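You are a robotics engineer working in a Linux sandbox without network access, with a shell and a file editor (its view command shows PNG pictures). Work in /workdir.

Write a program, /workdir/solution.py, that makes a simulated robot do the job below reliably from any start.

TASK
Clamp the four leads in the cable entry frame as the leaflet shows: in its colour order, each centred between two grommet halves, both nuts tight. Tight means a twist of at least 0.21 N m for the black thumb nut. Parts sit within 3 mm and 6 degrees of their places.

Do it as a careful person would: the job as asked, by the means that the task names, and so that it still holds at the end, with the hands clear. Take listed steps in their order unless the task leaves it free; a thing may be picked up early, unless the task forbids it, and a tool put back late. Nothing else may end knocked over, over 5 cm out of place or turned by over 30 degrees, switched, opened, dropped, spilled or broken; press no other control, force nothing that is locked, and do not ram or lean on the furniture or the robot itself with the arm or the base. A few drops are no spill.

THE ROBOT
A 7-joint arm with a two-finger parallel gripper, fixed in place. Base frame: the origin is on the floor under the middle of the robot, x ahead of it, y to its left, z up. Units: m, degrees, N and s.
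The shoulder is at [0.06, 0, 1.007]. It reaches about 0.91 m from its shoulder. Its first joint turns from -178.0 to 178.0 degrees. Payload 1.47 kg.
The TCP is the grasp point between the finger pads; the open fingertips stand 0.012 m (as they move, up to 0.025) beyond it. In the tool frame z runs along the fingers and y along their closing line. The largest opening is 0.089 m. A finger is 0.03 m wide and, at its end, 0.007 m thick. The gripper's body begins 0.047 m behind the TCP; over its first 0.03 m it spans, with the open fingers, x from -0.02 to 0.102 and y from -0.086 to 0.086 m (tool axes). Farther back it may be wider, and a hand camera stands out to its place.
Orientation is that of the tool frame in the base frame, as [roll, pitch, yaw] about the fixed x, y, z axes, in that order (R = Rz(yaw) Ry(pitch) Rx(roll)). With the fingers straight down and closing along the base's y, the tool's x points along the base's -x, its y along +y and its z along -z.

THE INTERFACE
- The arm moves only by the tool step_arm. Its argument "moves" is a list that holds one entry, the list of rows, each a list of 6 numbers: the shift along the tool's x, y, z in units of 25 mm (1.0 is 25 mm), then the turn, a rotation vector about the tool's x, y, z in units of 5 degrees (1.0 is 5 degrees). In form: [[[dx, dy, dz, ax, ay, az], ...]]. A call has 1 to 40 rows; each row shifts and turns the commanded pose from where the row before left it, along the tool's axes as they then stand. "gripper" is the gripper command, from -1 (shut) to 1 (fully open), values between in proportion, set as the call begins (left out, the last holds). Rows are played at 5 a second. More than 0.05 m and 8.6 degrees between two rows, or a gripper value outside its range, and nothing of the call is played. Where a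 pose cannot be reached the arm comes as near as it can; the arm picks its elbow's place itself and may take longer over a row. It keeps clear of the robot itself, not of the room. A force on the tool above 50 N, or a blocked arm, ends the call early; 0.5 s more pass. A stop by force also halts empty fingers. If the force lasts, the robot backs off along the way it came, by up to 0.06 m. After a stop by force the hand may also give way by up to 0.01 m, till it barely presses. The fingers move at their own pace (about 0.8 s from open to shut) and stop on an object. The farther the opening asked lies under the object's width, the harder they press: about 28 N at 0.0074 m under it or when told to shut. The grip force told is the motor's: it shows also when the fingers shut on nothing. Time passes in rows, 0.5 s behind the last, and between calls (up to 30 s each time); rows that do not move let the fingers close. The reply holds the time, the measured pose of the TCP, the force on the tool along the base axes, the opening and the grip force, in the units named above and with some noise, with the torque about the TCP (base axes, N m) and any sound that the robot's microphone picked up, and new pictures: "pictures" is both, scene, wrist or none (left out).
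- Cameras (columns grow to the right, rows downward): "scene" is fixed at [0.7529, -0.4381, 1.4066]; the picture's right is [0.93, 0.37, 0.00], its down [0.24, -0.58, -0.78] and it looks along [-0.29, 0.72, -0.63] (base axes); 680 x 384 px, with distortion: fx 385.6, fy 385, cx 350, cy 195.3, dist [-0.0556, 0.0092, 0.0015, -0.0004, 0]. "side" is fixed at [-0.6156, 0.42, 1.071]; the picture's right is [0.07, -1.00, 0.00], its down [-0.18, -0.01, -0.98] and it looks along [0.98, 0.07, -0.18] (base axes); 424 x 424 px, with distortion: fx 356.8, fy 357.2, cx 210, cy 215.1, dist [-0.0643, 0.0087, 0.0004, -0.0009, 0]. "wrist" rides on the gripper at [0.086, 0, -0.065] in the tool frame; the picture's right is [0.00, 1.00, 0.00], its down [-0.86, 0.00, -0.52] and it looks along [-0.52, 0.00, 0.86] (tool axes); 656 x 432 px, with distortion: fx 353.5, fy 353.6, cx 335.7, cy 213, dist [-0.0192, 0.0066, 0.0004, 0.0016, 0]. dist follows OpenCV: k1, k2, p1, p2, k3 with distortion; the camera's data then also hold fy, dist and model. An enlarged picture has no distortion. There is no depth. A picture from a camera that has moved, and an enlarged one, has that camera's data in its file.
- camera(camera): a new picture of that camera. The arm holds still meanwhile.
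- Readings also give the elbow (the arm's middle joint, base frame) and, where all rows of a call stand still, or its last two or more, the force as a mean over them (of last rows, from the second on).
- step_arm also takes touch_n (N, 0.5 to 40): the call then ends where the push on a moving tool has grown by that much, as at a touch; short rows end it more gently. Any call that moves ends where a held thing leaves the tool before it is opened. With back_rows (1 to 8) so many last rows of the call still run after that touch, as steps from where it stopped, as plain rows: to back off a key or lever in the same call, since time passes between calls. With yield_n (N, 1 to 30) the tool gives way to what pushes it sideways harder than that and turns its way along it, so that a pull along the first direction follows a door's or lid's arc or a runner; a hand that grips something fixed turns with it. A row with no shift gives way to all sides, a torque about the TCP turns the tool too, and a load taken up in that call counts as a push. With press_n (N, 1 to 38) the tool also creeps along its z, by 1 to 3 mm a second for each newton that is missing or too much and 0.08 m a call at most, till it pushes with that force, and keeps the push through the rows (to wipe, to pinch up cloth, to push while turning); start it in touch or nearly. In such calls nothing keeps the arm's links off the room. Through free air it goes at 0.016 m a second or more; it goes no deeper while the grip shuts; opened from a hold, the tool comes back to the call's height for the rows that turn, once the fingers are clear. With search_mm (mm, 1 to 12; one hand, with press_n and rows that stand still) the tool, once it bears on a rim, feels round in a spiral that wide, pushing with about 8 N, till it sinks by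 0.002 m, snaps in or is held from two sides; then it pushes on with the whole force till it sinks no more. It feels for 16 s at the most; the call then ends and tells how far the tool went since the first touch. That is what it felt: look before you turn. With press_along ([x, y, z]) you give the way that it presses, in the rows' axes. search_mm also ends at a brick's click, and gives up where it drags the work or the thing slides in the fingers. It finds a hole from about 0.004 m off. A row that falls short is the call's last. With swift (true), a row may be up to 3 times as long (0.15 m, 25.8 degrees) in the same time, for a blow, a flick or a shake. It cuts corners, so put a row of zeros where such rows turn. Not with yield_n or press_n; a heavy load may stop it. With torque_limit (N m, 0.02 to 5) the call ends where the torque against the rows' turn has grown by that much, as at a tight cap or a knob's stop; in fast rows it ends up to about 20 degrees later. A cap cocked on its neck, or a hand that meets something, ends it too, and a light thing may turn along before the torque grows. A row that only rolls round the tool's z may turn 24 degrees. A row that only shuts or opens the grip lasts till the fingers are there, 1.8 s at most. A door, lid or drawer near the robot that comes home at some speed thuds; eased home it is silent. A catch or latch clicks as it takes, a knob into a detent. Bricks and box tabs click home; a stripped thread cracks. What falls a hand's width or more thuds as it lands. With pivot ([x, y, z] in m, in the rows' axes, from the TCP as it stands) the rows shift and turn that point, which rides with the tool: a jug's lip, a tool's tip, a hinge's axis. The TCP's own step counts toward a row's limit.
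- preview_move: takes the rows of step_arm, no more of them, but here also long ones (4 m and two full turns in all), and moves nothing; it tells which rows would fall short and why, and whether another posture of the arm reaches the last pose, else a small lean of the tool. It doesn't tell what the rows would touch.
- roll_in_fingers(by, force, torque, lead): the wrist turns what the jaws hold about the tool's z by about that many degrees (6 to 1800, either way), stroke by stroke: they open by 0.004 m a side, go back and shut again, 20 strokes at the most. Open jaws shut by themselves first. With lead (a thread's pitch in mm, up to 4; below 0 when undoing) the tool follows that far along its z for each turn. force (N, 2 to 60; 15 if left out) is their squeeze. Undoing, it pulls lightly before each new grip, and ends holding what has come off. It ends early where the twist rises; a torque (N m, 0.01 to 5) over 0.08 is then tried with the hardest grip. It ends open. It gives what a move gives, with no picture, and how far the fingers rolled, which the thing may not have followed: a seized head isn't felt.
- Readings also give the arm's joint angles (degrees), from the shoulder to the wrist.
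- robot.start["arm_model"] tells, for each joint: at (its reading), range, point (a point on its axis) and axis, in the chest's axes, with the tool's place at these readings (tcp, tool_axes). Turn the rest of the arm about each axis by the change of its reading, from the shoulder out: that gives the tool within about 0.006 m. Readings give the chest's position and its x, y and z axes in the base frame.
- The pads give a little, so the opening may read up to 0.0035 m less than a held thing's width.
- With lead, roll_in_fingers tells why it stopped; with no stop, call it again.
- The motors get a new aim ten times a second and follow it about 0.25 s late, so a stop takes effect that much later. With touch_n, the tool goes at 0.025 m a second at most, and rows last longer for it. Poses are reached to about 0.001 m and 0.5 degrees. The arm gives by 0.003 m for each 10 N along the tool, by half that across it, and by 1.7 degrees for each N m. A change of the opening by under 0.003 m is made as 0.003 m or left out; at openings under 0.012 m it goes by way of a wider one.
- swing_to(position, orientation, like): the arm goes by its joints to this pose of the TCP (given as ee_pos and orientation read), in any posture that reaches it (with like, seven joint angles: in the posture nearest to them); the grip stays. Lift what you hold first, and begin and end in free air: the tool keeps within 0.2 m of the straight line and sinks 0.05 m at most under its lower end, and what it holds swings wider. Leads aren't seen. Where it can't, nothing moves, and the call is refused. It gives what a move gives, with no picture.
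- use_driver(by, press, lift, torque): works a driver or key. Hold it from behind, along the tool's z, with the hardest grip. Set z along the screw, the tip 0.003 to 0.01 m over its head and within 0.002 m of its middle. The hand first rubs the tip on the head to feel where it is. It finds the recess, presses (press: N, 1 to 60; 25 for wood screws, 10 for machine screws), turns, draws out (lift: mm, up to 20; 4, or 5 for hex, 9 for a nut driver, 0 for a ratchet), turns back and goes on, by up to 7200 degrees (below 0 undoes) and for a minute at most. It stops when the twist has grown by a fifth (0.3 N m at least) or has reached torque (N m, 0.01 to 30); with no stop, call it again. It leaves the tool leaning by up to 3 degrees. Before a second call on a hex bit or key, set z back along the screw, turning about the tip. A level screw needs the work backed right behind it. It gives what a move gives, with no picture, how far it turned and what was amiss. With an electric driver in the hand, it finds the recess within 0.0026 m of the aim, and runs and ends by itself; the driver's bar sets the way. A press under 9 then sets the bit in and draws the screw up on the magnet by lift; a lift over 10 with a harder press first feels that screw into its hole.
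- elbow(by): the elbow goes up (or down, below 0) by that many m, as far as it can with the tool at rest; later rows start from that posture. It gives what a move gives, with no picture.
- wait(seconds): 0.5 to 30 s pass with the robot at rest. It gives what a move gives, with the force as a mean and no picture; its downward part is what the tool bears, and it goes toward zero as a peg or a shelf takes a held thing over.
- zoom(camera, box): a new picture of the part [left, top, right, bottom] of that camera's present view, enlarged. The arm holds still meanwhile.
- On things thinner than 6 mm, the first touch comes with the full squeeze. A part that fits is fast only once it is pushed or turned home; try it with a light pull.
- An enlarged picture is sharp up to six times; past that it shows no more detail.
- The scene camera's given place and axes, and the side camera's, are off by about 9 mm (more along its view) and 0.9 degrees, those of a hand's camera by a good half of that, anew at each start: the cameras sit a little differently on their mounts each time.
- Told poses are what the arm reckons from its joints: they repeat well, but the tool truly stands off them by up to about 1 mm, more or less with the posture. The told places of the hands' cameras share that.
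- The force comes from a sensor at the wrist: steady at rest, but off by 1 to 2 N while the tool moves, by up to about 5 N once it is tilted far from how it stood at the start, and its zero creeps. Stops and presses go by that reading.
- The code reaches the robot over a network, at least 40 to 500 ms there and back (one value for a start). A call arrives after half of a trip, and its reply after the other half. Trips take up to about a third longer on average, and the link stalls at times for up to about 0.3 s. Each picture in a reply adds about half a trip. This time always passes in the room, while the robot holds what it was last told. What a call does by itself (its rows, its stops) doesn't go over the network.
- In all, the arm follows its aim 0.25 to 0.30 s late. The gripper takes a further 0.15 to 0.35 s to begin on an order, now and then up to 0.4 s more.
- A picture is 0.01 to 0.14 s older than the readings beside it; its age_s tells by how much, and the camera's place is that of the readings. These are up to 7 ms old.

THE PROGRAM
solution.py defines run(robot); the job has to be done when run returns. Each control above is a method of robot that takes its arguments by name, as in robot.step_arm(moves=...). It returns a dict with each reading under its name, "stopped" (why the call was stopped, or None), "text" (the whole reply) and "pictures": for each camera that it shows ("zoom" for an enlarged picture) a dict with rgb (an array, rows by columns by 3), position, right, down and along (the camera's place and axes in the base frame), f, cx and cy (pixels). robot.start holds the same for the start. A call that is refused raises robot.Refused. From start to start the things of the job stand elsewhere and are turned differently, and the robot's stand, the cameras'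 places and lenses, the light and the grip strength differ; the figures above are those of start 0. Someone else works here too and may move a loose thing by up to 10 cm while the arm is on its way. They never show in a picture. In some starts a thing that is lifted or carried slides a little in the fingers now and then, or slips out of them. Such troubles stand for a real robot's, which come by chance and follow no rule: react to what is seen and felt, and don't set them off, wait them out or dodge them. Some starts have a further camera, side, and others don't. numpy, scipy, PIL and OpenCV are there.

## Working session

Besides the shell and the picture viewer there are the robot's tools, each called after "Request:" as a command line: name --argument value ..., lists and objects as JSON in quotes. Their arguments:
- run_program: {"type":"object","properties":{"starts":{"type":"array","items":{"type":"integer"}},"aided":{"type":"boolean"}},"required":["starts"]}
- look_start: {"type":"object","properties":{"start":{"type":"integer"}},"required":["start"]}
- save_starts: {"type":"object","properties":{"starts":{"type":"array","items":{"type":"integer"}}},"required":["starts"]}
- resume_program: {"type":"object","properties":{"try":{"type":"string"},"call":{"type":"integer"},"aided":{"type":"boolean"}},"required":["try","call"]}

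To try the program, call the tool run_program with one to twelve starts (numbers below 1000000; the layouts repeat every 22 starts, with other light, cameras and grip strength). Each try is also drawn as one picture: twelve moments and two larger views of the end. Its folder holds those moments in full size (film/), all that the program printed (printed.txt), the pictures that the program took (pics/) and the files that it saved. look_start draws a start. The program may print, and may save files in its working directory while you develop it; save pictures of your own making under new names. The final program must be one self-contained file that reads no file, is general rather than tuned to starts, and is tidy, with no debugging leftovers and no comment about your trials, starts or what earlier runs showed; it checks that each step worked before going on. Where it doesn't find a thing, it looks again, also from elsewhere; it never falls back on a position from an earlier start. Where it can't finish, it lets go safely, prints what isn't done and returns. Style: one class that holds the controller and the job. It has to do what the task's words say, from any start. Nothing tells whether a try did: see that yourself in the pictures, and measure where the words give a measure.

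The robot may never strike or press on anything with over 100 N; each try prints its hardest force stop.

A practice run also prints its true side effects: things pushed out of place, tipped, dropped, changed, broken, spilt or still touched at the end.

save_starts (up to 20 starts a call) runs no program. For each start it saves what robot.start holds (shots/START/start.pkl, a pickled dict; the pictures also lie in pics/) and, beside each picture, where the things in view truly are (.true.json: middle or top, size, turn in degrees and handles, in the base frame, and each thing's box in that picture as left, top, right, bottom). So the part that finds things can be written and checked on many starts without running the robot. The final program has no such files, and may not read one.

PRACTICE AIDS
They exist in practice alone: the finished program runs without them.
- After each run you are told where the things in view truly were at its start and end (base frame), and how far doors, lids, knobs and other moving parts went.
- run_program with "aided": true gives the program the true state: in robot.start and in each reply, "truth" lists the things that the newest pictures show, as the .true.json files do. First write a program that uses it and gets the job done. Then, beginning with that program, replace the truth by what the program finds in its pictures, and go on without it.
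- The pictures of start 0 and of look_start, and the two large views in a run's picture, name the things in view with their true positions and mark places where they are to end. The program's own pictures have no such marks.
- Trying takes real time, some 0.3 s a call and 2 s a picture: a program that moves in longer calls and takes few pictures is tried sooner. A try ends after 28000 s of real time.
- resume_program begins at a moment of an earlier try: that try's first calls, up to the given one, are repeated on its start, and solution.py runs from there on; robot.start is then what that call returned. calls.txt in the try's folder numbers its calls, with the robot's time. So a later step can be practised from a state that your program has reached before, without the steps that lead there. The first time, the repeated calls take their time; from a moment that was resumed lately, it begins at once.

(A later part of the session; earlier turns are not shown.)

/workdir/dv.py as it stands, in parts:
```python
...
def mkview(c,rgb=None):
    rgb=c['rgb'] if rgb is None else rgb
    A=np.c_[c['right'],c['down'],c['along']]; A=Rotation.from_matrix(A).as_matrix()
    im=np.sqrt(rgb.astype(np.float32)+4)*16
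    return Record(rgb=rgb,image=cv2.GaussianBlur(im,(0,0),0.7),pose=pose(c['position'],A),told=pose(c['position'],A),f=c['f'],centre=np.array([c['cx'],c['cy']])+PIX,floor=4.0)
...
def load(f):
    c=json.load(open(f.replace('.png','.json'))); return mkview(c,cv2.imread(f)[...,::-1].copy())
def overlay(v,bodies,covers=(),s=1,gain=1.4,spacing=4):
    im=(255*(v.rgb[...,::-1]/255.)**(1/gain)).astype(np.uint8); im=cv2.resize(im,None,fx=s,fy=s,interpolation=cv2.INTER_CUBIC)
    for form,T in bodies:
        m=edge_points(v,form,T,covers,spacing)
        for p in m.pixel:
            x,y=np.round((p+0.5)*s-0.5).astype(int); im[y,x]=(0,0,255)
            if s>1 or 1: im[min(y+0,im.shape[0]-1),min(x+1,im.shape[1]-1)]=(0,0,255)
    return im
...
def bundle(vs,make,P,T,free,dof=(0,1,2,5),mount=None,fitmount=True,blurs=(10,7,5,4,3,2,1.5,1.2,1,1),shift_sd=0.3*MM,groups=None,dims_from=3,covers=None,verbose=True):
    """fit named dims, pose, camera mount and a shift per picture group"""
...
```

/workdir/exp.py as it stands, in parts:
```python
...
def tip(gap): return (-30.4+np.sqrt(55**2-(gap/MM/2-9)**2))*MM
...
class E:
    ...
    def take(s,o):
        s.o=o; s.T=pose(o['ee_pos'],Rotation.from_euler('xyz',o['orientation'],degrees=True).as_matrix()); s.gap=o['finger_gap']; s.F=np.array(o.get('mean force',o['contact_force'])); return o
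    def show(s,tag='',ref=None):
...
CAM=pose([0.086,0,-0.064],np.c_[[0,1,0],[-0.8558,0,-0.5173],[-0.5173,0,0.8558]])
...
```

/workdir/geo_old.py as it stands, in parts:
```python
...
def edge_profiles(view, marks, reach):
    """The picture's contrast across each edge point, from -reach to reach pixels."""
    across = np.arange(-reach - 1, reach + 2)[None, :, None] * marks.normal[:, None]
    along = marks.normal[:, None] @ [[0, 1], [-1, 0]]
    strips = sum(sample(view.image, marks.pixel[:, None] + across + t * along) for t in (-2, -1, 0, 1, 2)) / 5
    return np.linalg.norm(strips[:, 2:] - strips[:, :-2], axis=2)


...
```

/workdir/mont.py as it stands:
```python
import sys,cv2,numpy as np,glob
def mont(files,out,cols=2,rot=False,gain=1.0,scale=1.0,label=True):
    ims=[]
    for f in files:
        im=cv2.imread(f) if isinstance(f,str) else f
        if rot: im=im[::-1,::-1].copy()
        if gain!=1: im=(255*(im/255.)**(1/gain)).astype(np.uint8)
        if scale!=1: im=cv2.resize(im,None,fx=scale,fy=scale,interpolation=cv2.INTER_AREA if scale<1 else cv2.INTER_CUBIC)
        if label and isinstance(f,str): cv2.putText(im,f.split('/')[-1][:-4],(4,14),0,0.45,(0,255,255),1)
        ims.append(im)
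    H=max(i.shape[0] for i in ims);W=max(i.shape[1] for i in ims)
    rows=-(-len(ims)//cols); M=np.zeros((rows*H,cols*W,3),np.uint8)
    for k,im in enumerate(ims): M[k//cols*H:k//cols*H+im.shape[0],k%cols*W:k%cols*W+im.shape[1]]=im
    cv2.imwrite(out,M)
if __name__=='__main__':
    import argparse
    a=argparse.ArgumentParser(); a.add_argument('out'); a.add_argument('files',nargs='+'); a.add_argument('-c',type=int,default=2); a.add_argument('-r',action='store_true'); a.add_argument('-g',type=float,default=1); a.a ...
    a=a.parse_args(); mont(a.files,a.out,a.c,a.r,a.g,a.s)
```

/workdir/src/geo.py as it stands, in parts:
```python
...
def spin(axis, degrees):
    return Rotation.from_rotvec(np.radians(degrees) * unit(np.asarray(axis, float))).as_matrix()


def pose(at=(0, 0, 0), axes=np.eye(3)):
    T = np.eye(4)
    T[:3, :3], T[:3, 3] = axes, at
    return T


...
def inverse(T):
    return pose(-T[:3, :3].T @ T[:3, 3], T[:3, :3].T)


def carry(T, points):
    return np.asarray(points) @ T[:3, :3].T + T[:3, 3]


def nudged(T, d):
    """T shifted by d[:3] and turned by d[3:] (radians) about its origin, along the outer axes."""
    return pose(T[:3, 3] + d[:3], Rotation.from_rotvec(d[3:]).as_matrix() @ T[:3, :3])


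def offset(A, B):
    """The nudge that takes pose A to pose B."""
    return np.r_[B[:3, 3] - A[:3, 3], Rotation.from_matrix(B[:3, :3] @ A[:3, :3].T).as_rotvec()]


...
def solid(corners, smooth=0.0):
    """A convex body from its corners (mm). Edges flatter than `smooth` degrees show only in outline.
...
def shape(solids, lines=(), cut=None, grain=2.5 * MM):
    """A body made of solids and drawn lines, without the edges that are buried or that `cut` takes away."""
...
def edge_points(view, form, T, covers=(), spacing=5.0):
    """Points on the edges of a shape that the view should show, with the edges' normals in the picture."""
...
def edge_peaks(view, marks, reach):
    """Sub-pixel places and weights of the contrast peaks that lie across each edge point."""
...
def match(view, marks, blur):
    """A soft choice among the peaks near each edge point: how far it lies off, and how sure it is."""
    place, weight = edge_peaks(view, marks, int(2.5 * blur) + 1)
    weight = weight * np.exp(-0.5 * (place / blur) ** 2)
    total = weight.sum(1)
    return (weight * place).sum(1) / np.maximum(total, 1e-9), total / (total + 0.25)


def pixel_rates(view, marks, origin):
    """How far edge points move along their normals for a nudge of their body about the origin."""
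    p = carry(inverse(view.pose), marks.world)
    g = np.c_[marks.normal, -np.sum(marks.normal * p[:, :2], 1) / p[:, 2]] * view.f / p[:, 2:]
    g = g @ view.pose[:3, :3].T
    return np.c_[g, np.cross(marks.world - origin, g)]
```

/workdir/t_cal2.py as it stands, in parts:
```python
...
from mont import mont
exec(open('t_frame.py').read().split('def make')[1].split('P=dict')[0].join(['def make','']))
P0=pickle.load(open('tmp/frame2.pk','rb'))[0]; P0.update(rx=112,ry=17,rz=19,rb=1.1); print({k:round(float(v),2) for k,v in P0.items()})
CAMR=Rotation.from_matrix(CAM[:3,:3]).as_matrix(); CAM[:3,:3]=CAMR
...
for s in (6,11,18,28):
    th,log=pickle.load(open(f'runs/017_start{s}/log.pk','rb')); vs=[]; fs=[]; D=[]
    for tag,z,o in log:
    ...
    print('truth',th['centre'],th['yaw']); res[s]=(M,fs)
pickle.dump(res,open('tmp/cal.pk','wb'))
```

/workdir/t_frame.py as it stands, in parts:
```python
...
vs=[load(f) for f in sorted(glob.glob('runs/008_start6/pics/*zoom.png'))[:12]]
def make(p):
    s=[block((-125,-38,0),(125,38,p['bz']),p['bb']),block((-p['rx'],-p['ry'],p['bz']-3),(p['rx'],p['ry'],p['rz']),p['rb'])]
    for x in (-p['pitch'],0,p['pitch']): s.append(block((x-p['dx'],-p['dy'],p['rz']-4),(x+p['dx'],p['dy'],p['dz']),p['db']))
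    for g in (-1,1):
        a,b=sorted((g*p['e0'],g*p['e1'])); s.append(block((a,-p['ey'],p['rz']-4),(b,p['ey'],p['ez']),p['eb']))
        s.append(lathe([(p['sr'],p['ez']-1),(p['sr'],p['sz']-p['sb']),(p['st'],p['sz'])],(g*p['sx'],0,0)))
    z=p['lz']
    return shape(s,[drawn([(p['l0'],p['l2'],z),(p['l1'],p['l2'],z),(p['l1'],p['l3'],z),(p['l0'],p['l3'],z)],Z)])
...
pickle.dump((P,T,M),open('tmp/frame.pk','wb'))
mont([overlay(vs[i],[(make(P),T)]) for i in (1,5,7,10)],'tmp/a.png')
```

```bash
cd /workdir && cat > t_cal3.py <<'EOF'
from exp import *
from mont import mont
exec(open('t_frame.py').read().split('def make')[1].split('P=dict')[0].join(['def make','']))
P0=pickle.load(open('tmp/frame2.pk','rb'))[0]; P0.update(rx=112,ry=17,rz=20,rb=1.1,sr=3.9)
CAMR=Rotation.from_matrix(CAM[:3,:3]).as_matrix(); CAM[:3,:3]=CAMR
def plate(low,high,radius):
    middle, half = np.add(low, high) / 2, np.abs(np.subtract(high, low)) / 2
    signs = np.array(list(itertools.product((-1, 1), repeat=3)))
    return solid([middle + s * (half - radius * np.array([1 - np.cos(a), 0, 1 - np.sin(a)])) for s in signs for a in np.linspace(0, np.pi / 2, 5)], smooth=25)
def fingers(gap):
    g=gap/MM/2; t=tip(gap)/MM
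    def mk(p):
        s=[]
        for k in (-1,1):
            s.append(plate((-p['px'],k*(g+p['y1']),t+p['z0']-p['len']),(p['px'],k*(g+p['y2']),t+p['z0']),p['rc']))
            s.append(plate((-p['qx'],k*(g+p['y0']),t+p['z0']-p['ql']),(p['qx'],k*(g+p['y1']),t+p['z0']-p['q0']),p['rq']))
        return shape(s)
    return mk
F0=dict(px=15,y0=0,y1=2,y2=7,z0=0,len=40,rc=3,qx=14,ql=38,q0=0.8,rq=2)
res={};out=[]
for s in (6,11,18,28):
    th,log=pickle.load(open(f'runs/017_start{s}/log.pk','rb'))
    for mode in ('cam','ee'):
        vs=[]; fs=[]
        for tag,z,o in log:
            v=mkview(z); v.gap=o['finger_gap']
            if mode=='ee': v.told[:3,3]=np.array(o['ee_pos'])+v.told[:3,:3]@CAMR.T@CAM[:3,3]
            (vs if tag=='frame' else fs).append(v)
        T=pose([*th['centre'][:2],0.74],spin(Z,th['yaw']))
        _,T,M=bundle(vs,make,P0,T,[],blurs=(14,12,10,8,6,5,4,3,2,2,2,2,2,2),verbose=False,shift_sd=0.5*MM)
        Q,T,M=bundle(vs,make,P0,T,[],mount=M,blurs=(2,2,1.5,1.5,1.2,1,1,1,1,1,1,1),shift_sd=0.7*MM)
    res[s]=(M,fs)
pickle.dump(res,open('tmp/cal.pk','wb'))
M,fs=res[6]
for v in fs: v.told=CAM.copy(); v.pose=CAM@M
mont([overlay(fs[i],[(fingers(fs[i].gap)(F0),np.eye(4))],gain=1.6) for i in (0,3,4,6)],'tmp/a.png',2)
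EOF
python3 t_cal3.py | grep -v '^{' | cut -c1-300
```

```text
fit [[0.93, 0.48], [0.93, 0.71], [0.93, 0.69], [0.9, 0.39], [0.9, 0.47], [0.88, 0.48], [0.93, 0.6], [0.9, 0.59], [0.81, 0.63], [0.84, 0.58], [0.96, 0.59], [0.92, 0.51]]
T [0.3281 0.4921 0.7381] 68.38952810956197 mount [ 0.2674  2.438   2.6358  0.596   0.2337 -0.0963]
shifts [[-0.46, 0.16, -0.14], [-0.15, -0.13, -0.02], [0.11, 0.43, 0.28], [0.08, -0.33, 0.02], [0.35, -0.22, -0.08], [0.81, -0.45, -0.06], [-0.23, 0.25, 0.09], [-0.49, -0.01, -0.28], [-0.06, 0.02, -0.07], [0.35, 0.1, 0.02], [-0.01, 0.32, 0.35], [-0.3, -0.13, -0.1]]
fit [[0.93, 0.49], [0.94, 0.71], [0.93, 0.69], [0.9, 0.39], [0.9, 0.47], [0.88, 0.49], [0.93, 0.6], [0.9, 0.59], [0.81, 0.63], [0.84, 0.56], [0.97, 0.59], [0.92, 0.52]]
T [0.3269 0.4925 0.7392] 68.35472571185159 mount [ 0.3088  2.5616  1.7027  0.5887  0.2147 -0.0623]
shifts [[-0.43, 0.26, -0.39], [-0.05, -0.23, -0.16], [0.02, 0.38, 0.21], [0.0, -0.32, 0.02], [0.4, -0.17, -0.13], [0.91, -0.5, 0.04], [-0.03, 0.17, 0.09], [-0.56, -0.02, -0.26], [-0.05, -0.06, -0.05], [0.14, 0.15, 0.14], [-0.19, 0.25, 0.5], [-0.16, 0.09, -0.02]]
fit [[0.87, 0.61], [0.94, 0.59], [0.94, 0.61], [0.86, 0.59], [0.87, 0.64], [0.86, 0.66], [0.82, 0.75], [0.81, 0.74], [0.88, 0.72], [0.92, 0.58], [0.8, 0.67], [0.87, 0.7]]
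T [0.5003 0.0834 0.7397] -39.591552699600996 mount [-6.0538 -0.2344  7.7498 -0.0118 -0.0218 -0.4266]
shifts [[-0.19, -0.01, 0.23], [-0.15, 0.11, 0.04], [-0.12, 0.25, 0.28], [-0.09, -0.1, -0.08], [0.07, -0.04, 0.01], [0.23, -0.19, -0.06], [-0.04, -0.15, -0.17], [-0.01, 0.02, -0.21], [0.24, -0.04, -0.01], [0.06, 0.08, 0.01], [0.07, 0.14, -0.03], [-0.08, -0.08, -0.03]]
fit [[0.87, 0.61], [0.94, 0.6], [0.94, 0.62], [0.87, 0.58], [0.88, 0.64], [0.88, 0.65], [0.8, 0.74], [0.81, 0.75], [0.87, 0.73], [0.92, 0.58], [0.8, 0.68], [0.87, 0.7]]
T [0.4996 0.084  0.7406] -39.592766745960276 mount [-6.0811 -0.0317  6.907  -0.0065 -0.031  -0.4285]
shifts [[0.03, -0.03, 0.07], [-0.06, 0.15, 0.08], [-0.2, 0.13, 0.2], [-0.16, -0.24, 0.02], [0.07, -0.02, 0.05], [0.01, -0.14, -0.01], [0.03, -0.09, -0.2], [0.13, -0.1, -0.19], [0.15, -0.05, 0.03], [-0.07, 0.09, 0.05], [0.12, 0.18, 0.0], [-0.06, 0.1, -0.1]]
fit [[0.87, 0.48], [0.88, 0.57], [0.91, 0.6], [0.88, 0.41], [0.84, 0.5], [0.88, 0.51], [0.88, 0.47], [0.87, 0.5], [0.88, 0.6], [0.88, 0.64], [0.81, 0.69], [0.85, 0.6], [0.97, 0.59], [0.91, 0.54]]
T [ 0.5295 -0.0192  0.7395] -2.0315802723392222 mount [-2.1255 -0.0903  3.1819 -0.2435 -0.1918  0.1274]
shifts [[-0.01, -0.46, -0.05], [0.26, -0.08, 0.05], [-0.33, 0.13, 0.08], [0.1, 0.12, -0.09], [-0.2, 0.36, -0.18], [-0.23, 0.75, -0.24], [0.2, -0.08, -0.22], [0.44, -0.19, 0.49], [-0.24, 0.11, -0.13], [0.12, -0.6, -0.03], [0.21, -0.22, 0.13], [-0.21, 0.35, 0.1], [-0.34, 0.2, -0.16], [0.23, -0.39, 0.2
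fit [[0.87, 0.47], [0.88, 0.57], [0.91, 0.6], [0.88, 0.4], [0.84, 0.49], [0.88, 0.52], [0.88, 0.47], [0.87, 0.49], [0.88, 0.59], [0.88, 0.63], [0.8, 0.7], [0.85, 0.61], [0.96, 0.58], [0.91, 0.56]]
T [ 0.5305 -0.0193  0.7402] -2.020855855079443 mount [-2.0897 -0.1123  2.2532 -0.2603 -0.1869  0.1167]
shifts [[-0.16, -0.45, -0.01], [0.17, -0.01, -0.06], [-0.36, 0.02, 0.08], [0.01, 0.26, -0.15], [-0.01, 0.33, -0.17], [-0.15, 0.76, -0.25], [0.14, -0.02, -0.16], [0.44, -0.12, 0.32], [-0.19, -0.21, -0.12], [0.18, -0.42, -0.06], [0.18, -0.22, 0.15], [-0.27, 0.39, 0.15], [-0.11, 0.25, -0.12], [0.13, -0
fit [[0.9, 0.45], [0.89, 0.62], [0.92, 0.58], [0.91, 0.53], [0.82, 0.49], [0.84, 0.5], [0.88, 0.63], [0.88, 0.68], [0.84, 0.64], [0.88, 0.56], [0.95, 0.59], [0.95, 0.61]]
T [0.3273 0.4921 0.7399] 68.24826354584822 mount [ 1.4931 -5.2524 -1.6936 -0.0208  0.1648 -0.099 ]
shifts [[0.14, -0.23, -0.07], [0.07, -0.15, 0.06], [-0.18, -0.09, 0.21], [-0.06, 0.01, -0.15], [-0.16, 0.31, 0.12], [-0.02, 0.04, 0.14], [0.09, 0.14, -0.07], [0.23, 0.02, -0.15], [-0.11, 0.16, -0.04], [-0.02, 0.06, 0.04], [0.32, -0.3, -0.06], [-0.28, 0.04, -0.04]]
fit [[0.91, 0.46], [0.9, 0.63], [0.93, 0.58], [0.92, 0.53], [0.82, 0.49], [0.83, 0.5], [0.88, 0.62], [0.88, 0.68], [0.85, 0.64], [0.89, 0.57], [0.95, 0.59], [0.95, 0.61]]
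T [0.3266 0.4927 0.7409] 68.29301563597147 mount [ 1.1813 -5.1703 -2.7542 -0.0358  0.189  -0.1409]
shifts [[0.07, -0.27, 0.18], [-0.03, -0.2, -0.12], [-0.04, -0.09, 0.05], [-0.06, -0.14, 0.02], [0.07, 0.01, 0.03], [-0.1, 0.01, 0.18], [0.22, 0.33, -0.06], [0.06, 0.07, -0.16], [-0.17, 0.19, -0.07], [0.11, -0.11, -0.02], [-0.01, 0.03, 0.0], [-0.11, 0.18, -0.05]]
```

View /workdir/tmp/a.png

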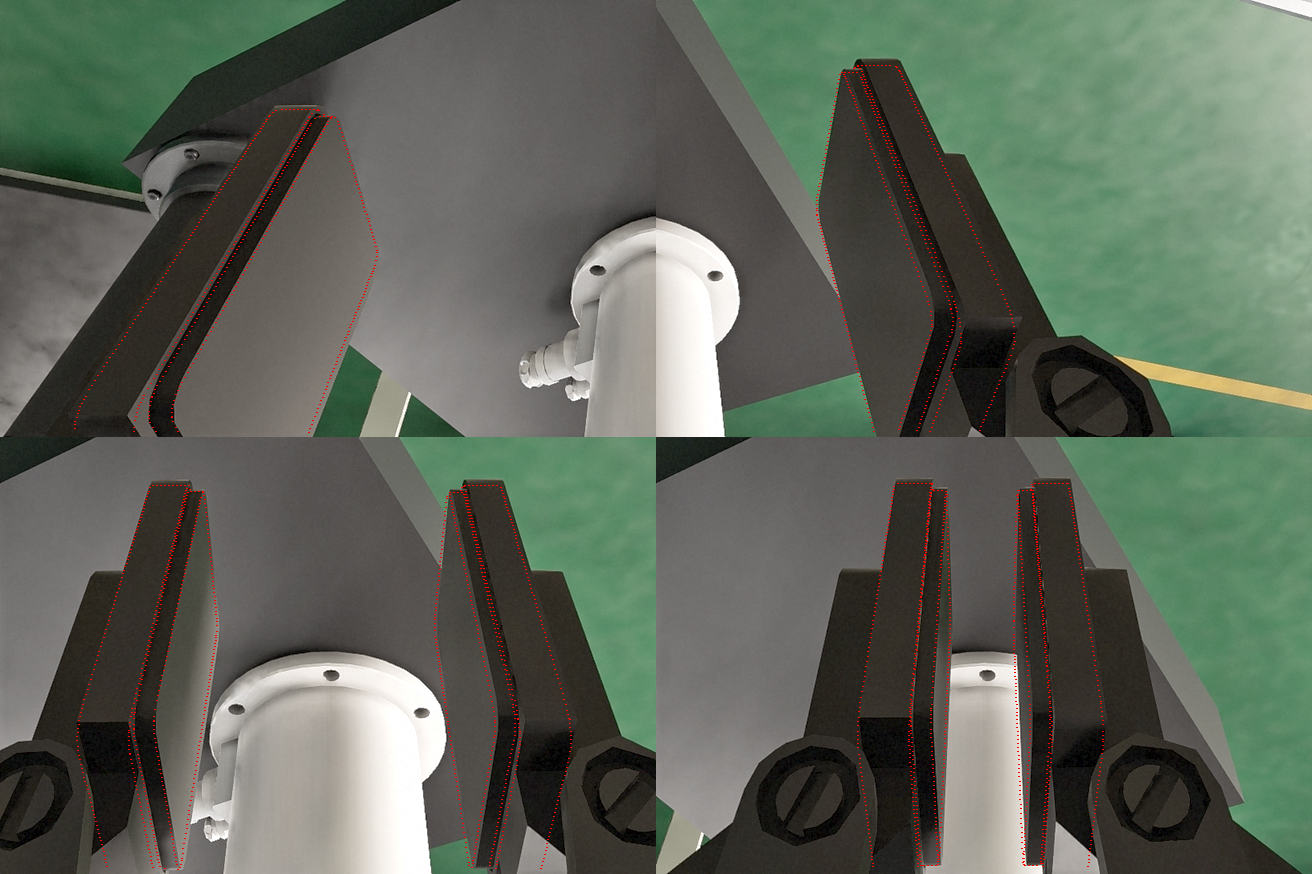

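```bash
cd /workdir && cat > t_cal4.py <<'EOF'
exec(open('t_cal3.py').read().split('res={}')[0])
res=pickle.load(open('tmp/cal.pk','rb'))
F0=dict(px=15,y0=0,y1=2,y2=7,z0=0.2,len=33,rc=3,qx=14,ql=38,q0=0.9,rq=2)
def joint(res,P,free,Ms,fitm,blurs,sel=lambda v:True):
    P=dict(P); Ms=dict(Ms); keys=list(res)
    for blur in blurs:
        N=len(free)+6*len(keys); H=np.eye(N)*1e-3; g=np.zeros(N); st=[]
        for si,s in enumerate(keys):
            for v in filter(sel,res[s][1]):
                mk=fingers(v.gap); form=mk(P); v.pose=CAM@Ms[s]
                m=edge_points(v,form,np.eye(4)); pl,w=edge_peaks(edge_profiles(v,m,int(3*blur)+2),4); r,c=match(pl,w,np.zeros(len(pl)),blur)
                J=np.zeros((len(r),N)); a=pixel_rates(v,m.local,m.normal,v.pose[:3,3]); mid=(form.edges[:,:3]+form.edges[:,3:6])/2
                for i,k in enumerate(free):
                    e=mk({**P,k:P[k]+0.01}).edges; j=cKDTree((e[:,:3]+e[:,3:6])/2).query(mid)[1]; e=e[j,:6].copy()
                    fl=np.linalg.norm(e[:,:3]-form.edges[:,:3],axis=1)>np.linalg.norm(e[:,3:]-form.edges[:,:3],axis=1); e[fl]=np.c_[e[fl,3:],e[fl,:3]]
                    d=((e-form.edges[:,:6])/0.01)[m.edge]; J[:,i]=np.sum(a[:,:3]*(d[:,:3]*(1-m.part[:,None])+d[:,3:]*m.part[:,None]),1)
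                o=len(free)+6*si
                if fitm: J[:,o:o+3]=-a[:,:3]@CAMR; J[:,o+3:o+6]=-a[:,3:]@CAMR
                H+=J.T@(J*c[:,None]); g+=J.T@(c*r); st.append((np.mean(c>.3),np.sqrt(np.sum(c*r*r)/c.sum())))
        d=np.linalg.solve(H,g)*1.3
        for i,k in enumerate(free): P[k]+=d[i]
        for si,s in enumerate(keys): Ms[s]=nudged(Ms[s],d[len(free)+6*si:len(free)+6*si+6])
    print(np.mean(st,0),{k:round(float(P[k]),2) for k in free})
    return P,Ms
M0={s:res[s][0] for s in res}
P,_=joint(res,F0,['px','y0','y1','y2','z0','len','qx','ql','q0'],M0,False,(6,5,4,3,3,3))
P,Ms=joint(res,P,[],M0,True,(5,4,3,2,2))
P,Ms=joint(res,P,['y0','y1','y2','len','qx','ql','q0','rc','rq'],Ms,True,(2,2,1.5,1.5,1,1,1,1))
print(P)
for name,sel in (('all',lambda v:True),('89',lambda v:v.gap>.08),('34',lambda v:.03<v.gap<.04),('89+21',lambda v:v.gap>.08 or .015<v.gap<.025)):
    _,M2=joint(res,P,[],Ms,True,(2,1.5,1,1,1),sel); print(name)
    for s in res:
        A,B=CAM@M0[s],CAM@M2[s]; p=np.array([0,0,.024]); print(s,(offset(A,B)*[1e3,1e3,1e3,57.3,57.3,57.3]).round(2),'at tip',((carry(B@inverse(A),p)-p)*1e3).round(2))
M,fs=Ms[11],res[11][1]
for v in fs: v.pose=CAM@M
mont([overlay(fs[i],[(fingers(fs[i].gap)(P),np.eye(4))],gain=1.6) for i in (0,4)],'tmp/a.png',2)
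EOF
python3 t_cal4.py | cut -c1-300
```

```text
[0.946  1.5136] {'px': 15.37, 'y0': 0.05, 'y1': 2.09, 'y2': 7.32, 'z0': 0.7, 'len': 32.96, 'qx': 14.69, 'ql': 38.51, 'q0': 1.45}
[0.9236 0.9081] {}
[0.8588 0.6921] {'y0': -0.01, 'y1': 2.09, 'y2': 7.14, 'len': 32.81, 'qx': 14.54, 'ql': 38.22, 'q0': 0.95, 'rc': 2.73, 'rq': 2.97}
{'px': np.float64(15.371673615869481), 'y0': np.float64(-0.008009967640334872), 'y1': np.float64(2.093341084986784), 'y2': np.float64(7.138641571804749), 'z0': np.float64(0.6989477387982929), 'len': np.float64(32.805683594318666), 'rc': np.float64(2.725102027339061), 'qx': np.float64(14.536452309971
[0.8595 0.6941] {}
all
6 [-0.67  0.04  0.12  0.02  0.31  0.25] at tip [-0.2  -0.36  0.57]
11 [-0.41  0.04  0.01  0.05  0.2  -0.03] at tip [-0.12  0.01  0.3 ]
18 [-0.69  0.2  -0.26  0.03  0.22 -0.03] at tip [-0.36  0.19  0.06]
28 [-1.23 -0.05 -0.48 -0.02  0.74  0.02] at tip [-0.09 -0.05  0.71]
[0.8744 0.6736] {}
89
6 [-0.4  -0.03  0.67  0.02 -0.04  0.2 ] at tip [-0.45 -0.35  0.62]
11 [-0.39  0.17  0.14  0.03  0.16  0.06] at tip [-0.17  0.04  0.37]
18 [-0.61  0.17 -0.11  0.02  0.12 -0.04] at tip [-0.43  0.2   0.07]
28 [-0.76 -0.08  0.7  -0.02  0.14 -0.  ] at tip [-0.54 -0.04  0.93]
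[0.8592 0.5103] {}
34
6 [-0.52  0.03  0.36  0.03  0.16  0.25] at tip [-0.27 -0.38  0.59]
11 [-0.89  0.03  0.16  0.05  0.32 -0.06] at tip [-0.42  0.04  0.62]
18 [-0.55  0.17 -0.31  0.02  0.19 -0.03] at tip [-0.26  0.18 -0.02]
28 [-0.35 -0.02  0.11 -0.02  0.24  0.05] at tip [ 0.01 -0.06  0.5 ]
[0.8739 0.6755] {}
89+21
6 [-0.5  -0.02  0.57  0.02  0.07  0.21] at tip [-0.39 -0.35  0.67]
11 [-0.31  0.05  0.32  0.03  0.05 -0.01] at tip [-0.24  0.02  0.39]
18 [-0.43  0.11  0.29  0.02 -0.09 -0.07] at tip [-0.57  0.2   0.15]
28 [-0.8  -0.11  0.71 -0.03  0.18 -0.01] at tip [-0.52 -0.05  0.99]
```

View /workdir/tmp/a.png

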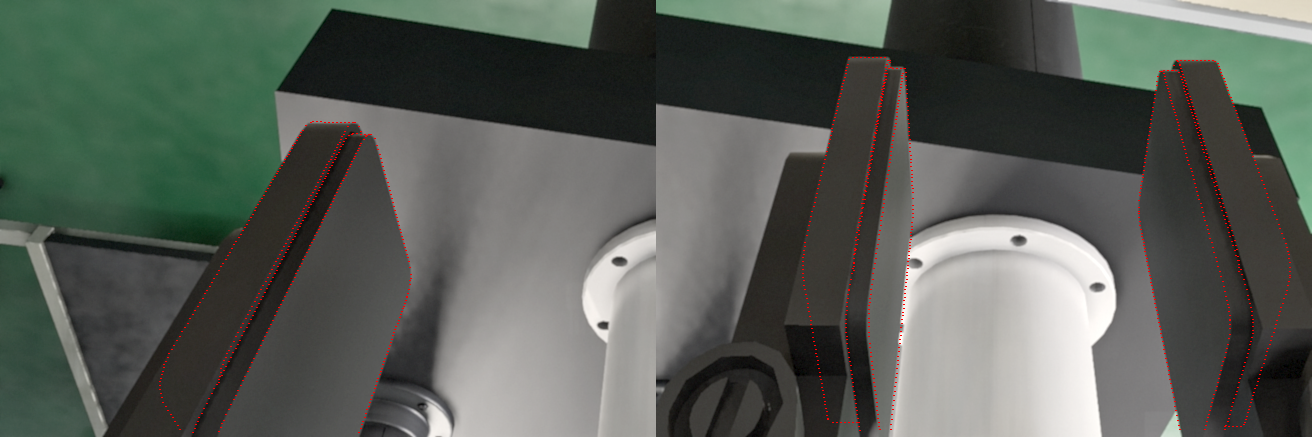

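```bash
cd /workdir && python3 - <<'EOF'
s=open('t_cal4.py').read()
s=s.replace("m=edge_points(v,form,np.eye(4));","m=edge_points(v,form,np.eye(4)); k=(m.local[:,2]>tip(v.gap)-0.029)|(np.abs(m.local[:,1])<v.gap/2+0.0005); m=Record(**{a:b[k] for a,b in vars(m).items()});")
s=s.replace("len=33","len=45").replace("'len',","")
s=s.replace("print(P)\n","P,_=joint(res,P,['px','z0','qx'],M0,False,(3,3,3,3));P,Ms=joint(res,P,['px','y0','y1','y2','ql','q0','rc','rq'],Ms,True,(2,2,1.5,1.5,1,1,1,1));print({k:round(float(x),2) for k,x in P.items()})\n")
s=s.replace("mont([overlay(fs[i],[(fingers(fs[i].gap)(P),np.eye(4))],gain=1.6) for i in (0,4)],'tmp/a.png',2)","M,fs=Ms[18],res[18][1]\nfor v in fs: v.pose=CAM@M\nmont([overlay(fs[i],[(fingers(fs[i].gap)(P),np.eye(4))],gain=2.2,s=2,spacing=8)[:,:900] for i in (0,4)],'tmp/a.png',2)")
open('t_cal4.py','w').write(s)
EOF
python3 t_cal4.py | cut -c1-300
```

```text
[0.9802 1.4243] {'px': 15.56, 'y0': 0.05, 'y1': 2.02, 'y2': 7.21, 'z0': 0.49, 'qx': 14.72, 'ql': 38.23, 'q0': 1.24}
[0.9709 0.8317] {}
[0.9245 0.6152] {'y0': 0.01, 'y1': 2.1, 'y2': 7.09, 'qx': 14.59, 'ql': 38.6, 'q0': 1.33, 'rc': 3.6, 'rq': 3.0}
[0.9786 1.4409] {'px': 15.67, 'z0': 0.72, 'qx': 14.8}
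[0.927  0.5968] {'px': 15.9, 'y0': 0.04, 'y1': 2.06, 'y2': 7.04, 'ql': 38.5, 'q0': 1.23, 'rc': 3.8, 'rq': 3.15}
{'px': 15.9, 'y0': 0.04, 'y1': 2.06, 'y2': 7.04, 'z0': 0.72, 'len': 45.0, 'rc': 3.8, 'qx': 14.8, 'ql': 38.5, 'q0': 1.23, 'rq': 3.15}
[0.9243 0.5956] {}
all
6 [-0.3   0.06 -0.16  0.02  0.24  0.26] at tip [ 0.07 -0.35  0.18]
11 [ 0.04  0.14 -0.18  0.07  0.07  0.02] at tip [ 0.14  0.01 -0.07]
18 [-0.27  0.25 -0.5   0.04  0.12 -0.  ] at tip [-0.09  0.19 -0.32]
28 [-0.72 -0.06 -0.52 -0.01  0.54  0.01] at tip [ 0.12 -0.05  0.35]
[0.927  0.4561] {}
89
6 [-0.06  0.14  0.33  0.04 -0.05  0.29] at tip [-0.13 -0.34  0.25]
11 [ 0.08  0.38 -0.08  0.1   0.04  0.14] at tip [ 0.12  0.05 -0.01]
18 [-0.18  0.31 -0.33  0.05  0.03  0.02] at tip [-0.14  0.21 -0.28]
28 [-0.27  0.04  0.58 -0.   -0.01  0.05] at tip [-0.28 -0.04  0.56]
[0.9038 0.4584] {}
34
6 [-0.13  0.07  0.08  0.02  0.09  0.28] at tip [ 0.01 -0.37  0.21]
11 [-0.62  0.19 -0.25  0.08  0.35  0.03] at tip [-0.12  0.03  0.27]
18 [-0.17  0.27 -0.64  0.03  0.13  0.02] at tip [ 0.02  0.18 -0.45]
28 [ 0.13  0.01 -0.09 -0.01  0.09  0.05] at tip [ 0.28 -0.06  0.06]
[0.9353 0.5161] {}
89+21
6 [-0.1   0.04  0.28  0.03 -0.    0.25] at tip [-0.11 -0.36  0.27]
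11 [ 0.14  0.18  0.1   0.07 -0.07  0.04] at tip [0.04 0.02 0.01]
18 [-0.01  0.25  0.04  0.04 -0.18 -0.01] at tip [-0.28  0.2  -0.23]
28 [-0.3  -0.08  0.59 -0.02  0.01 -0.  ] at tip [-0.28 -0.05  0.61]
```

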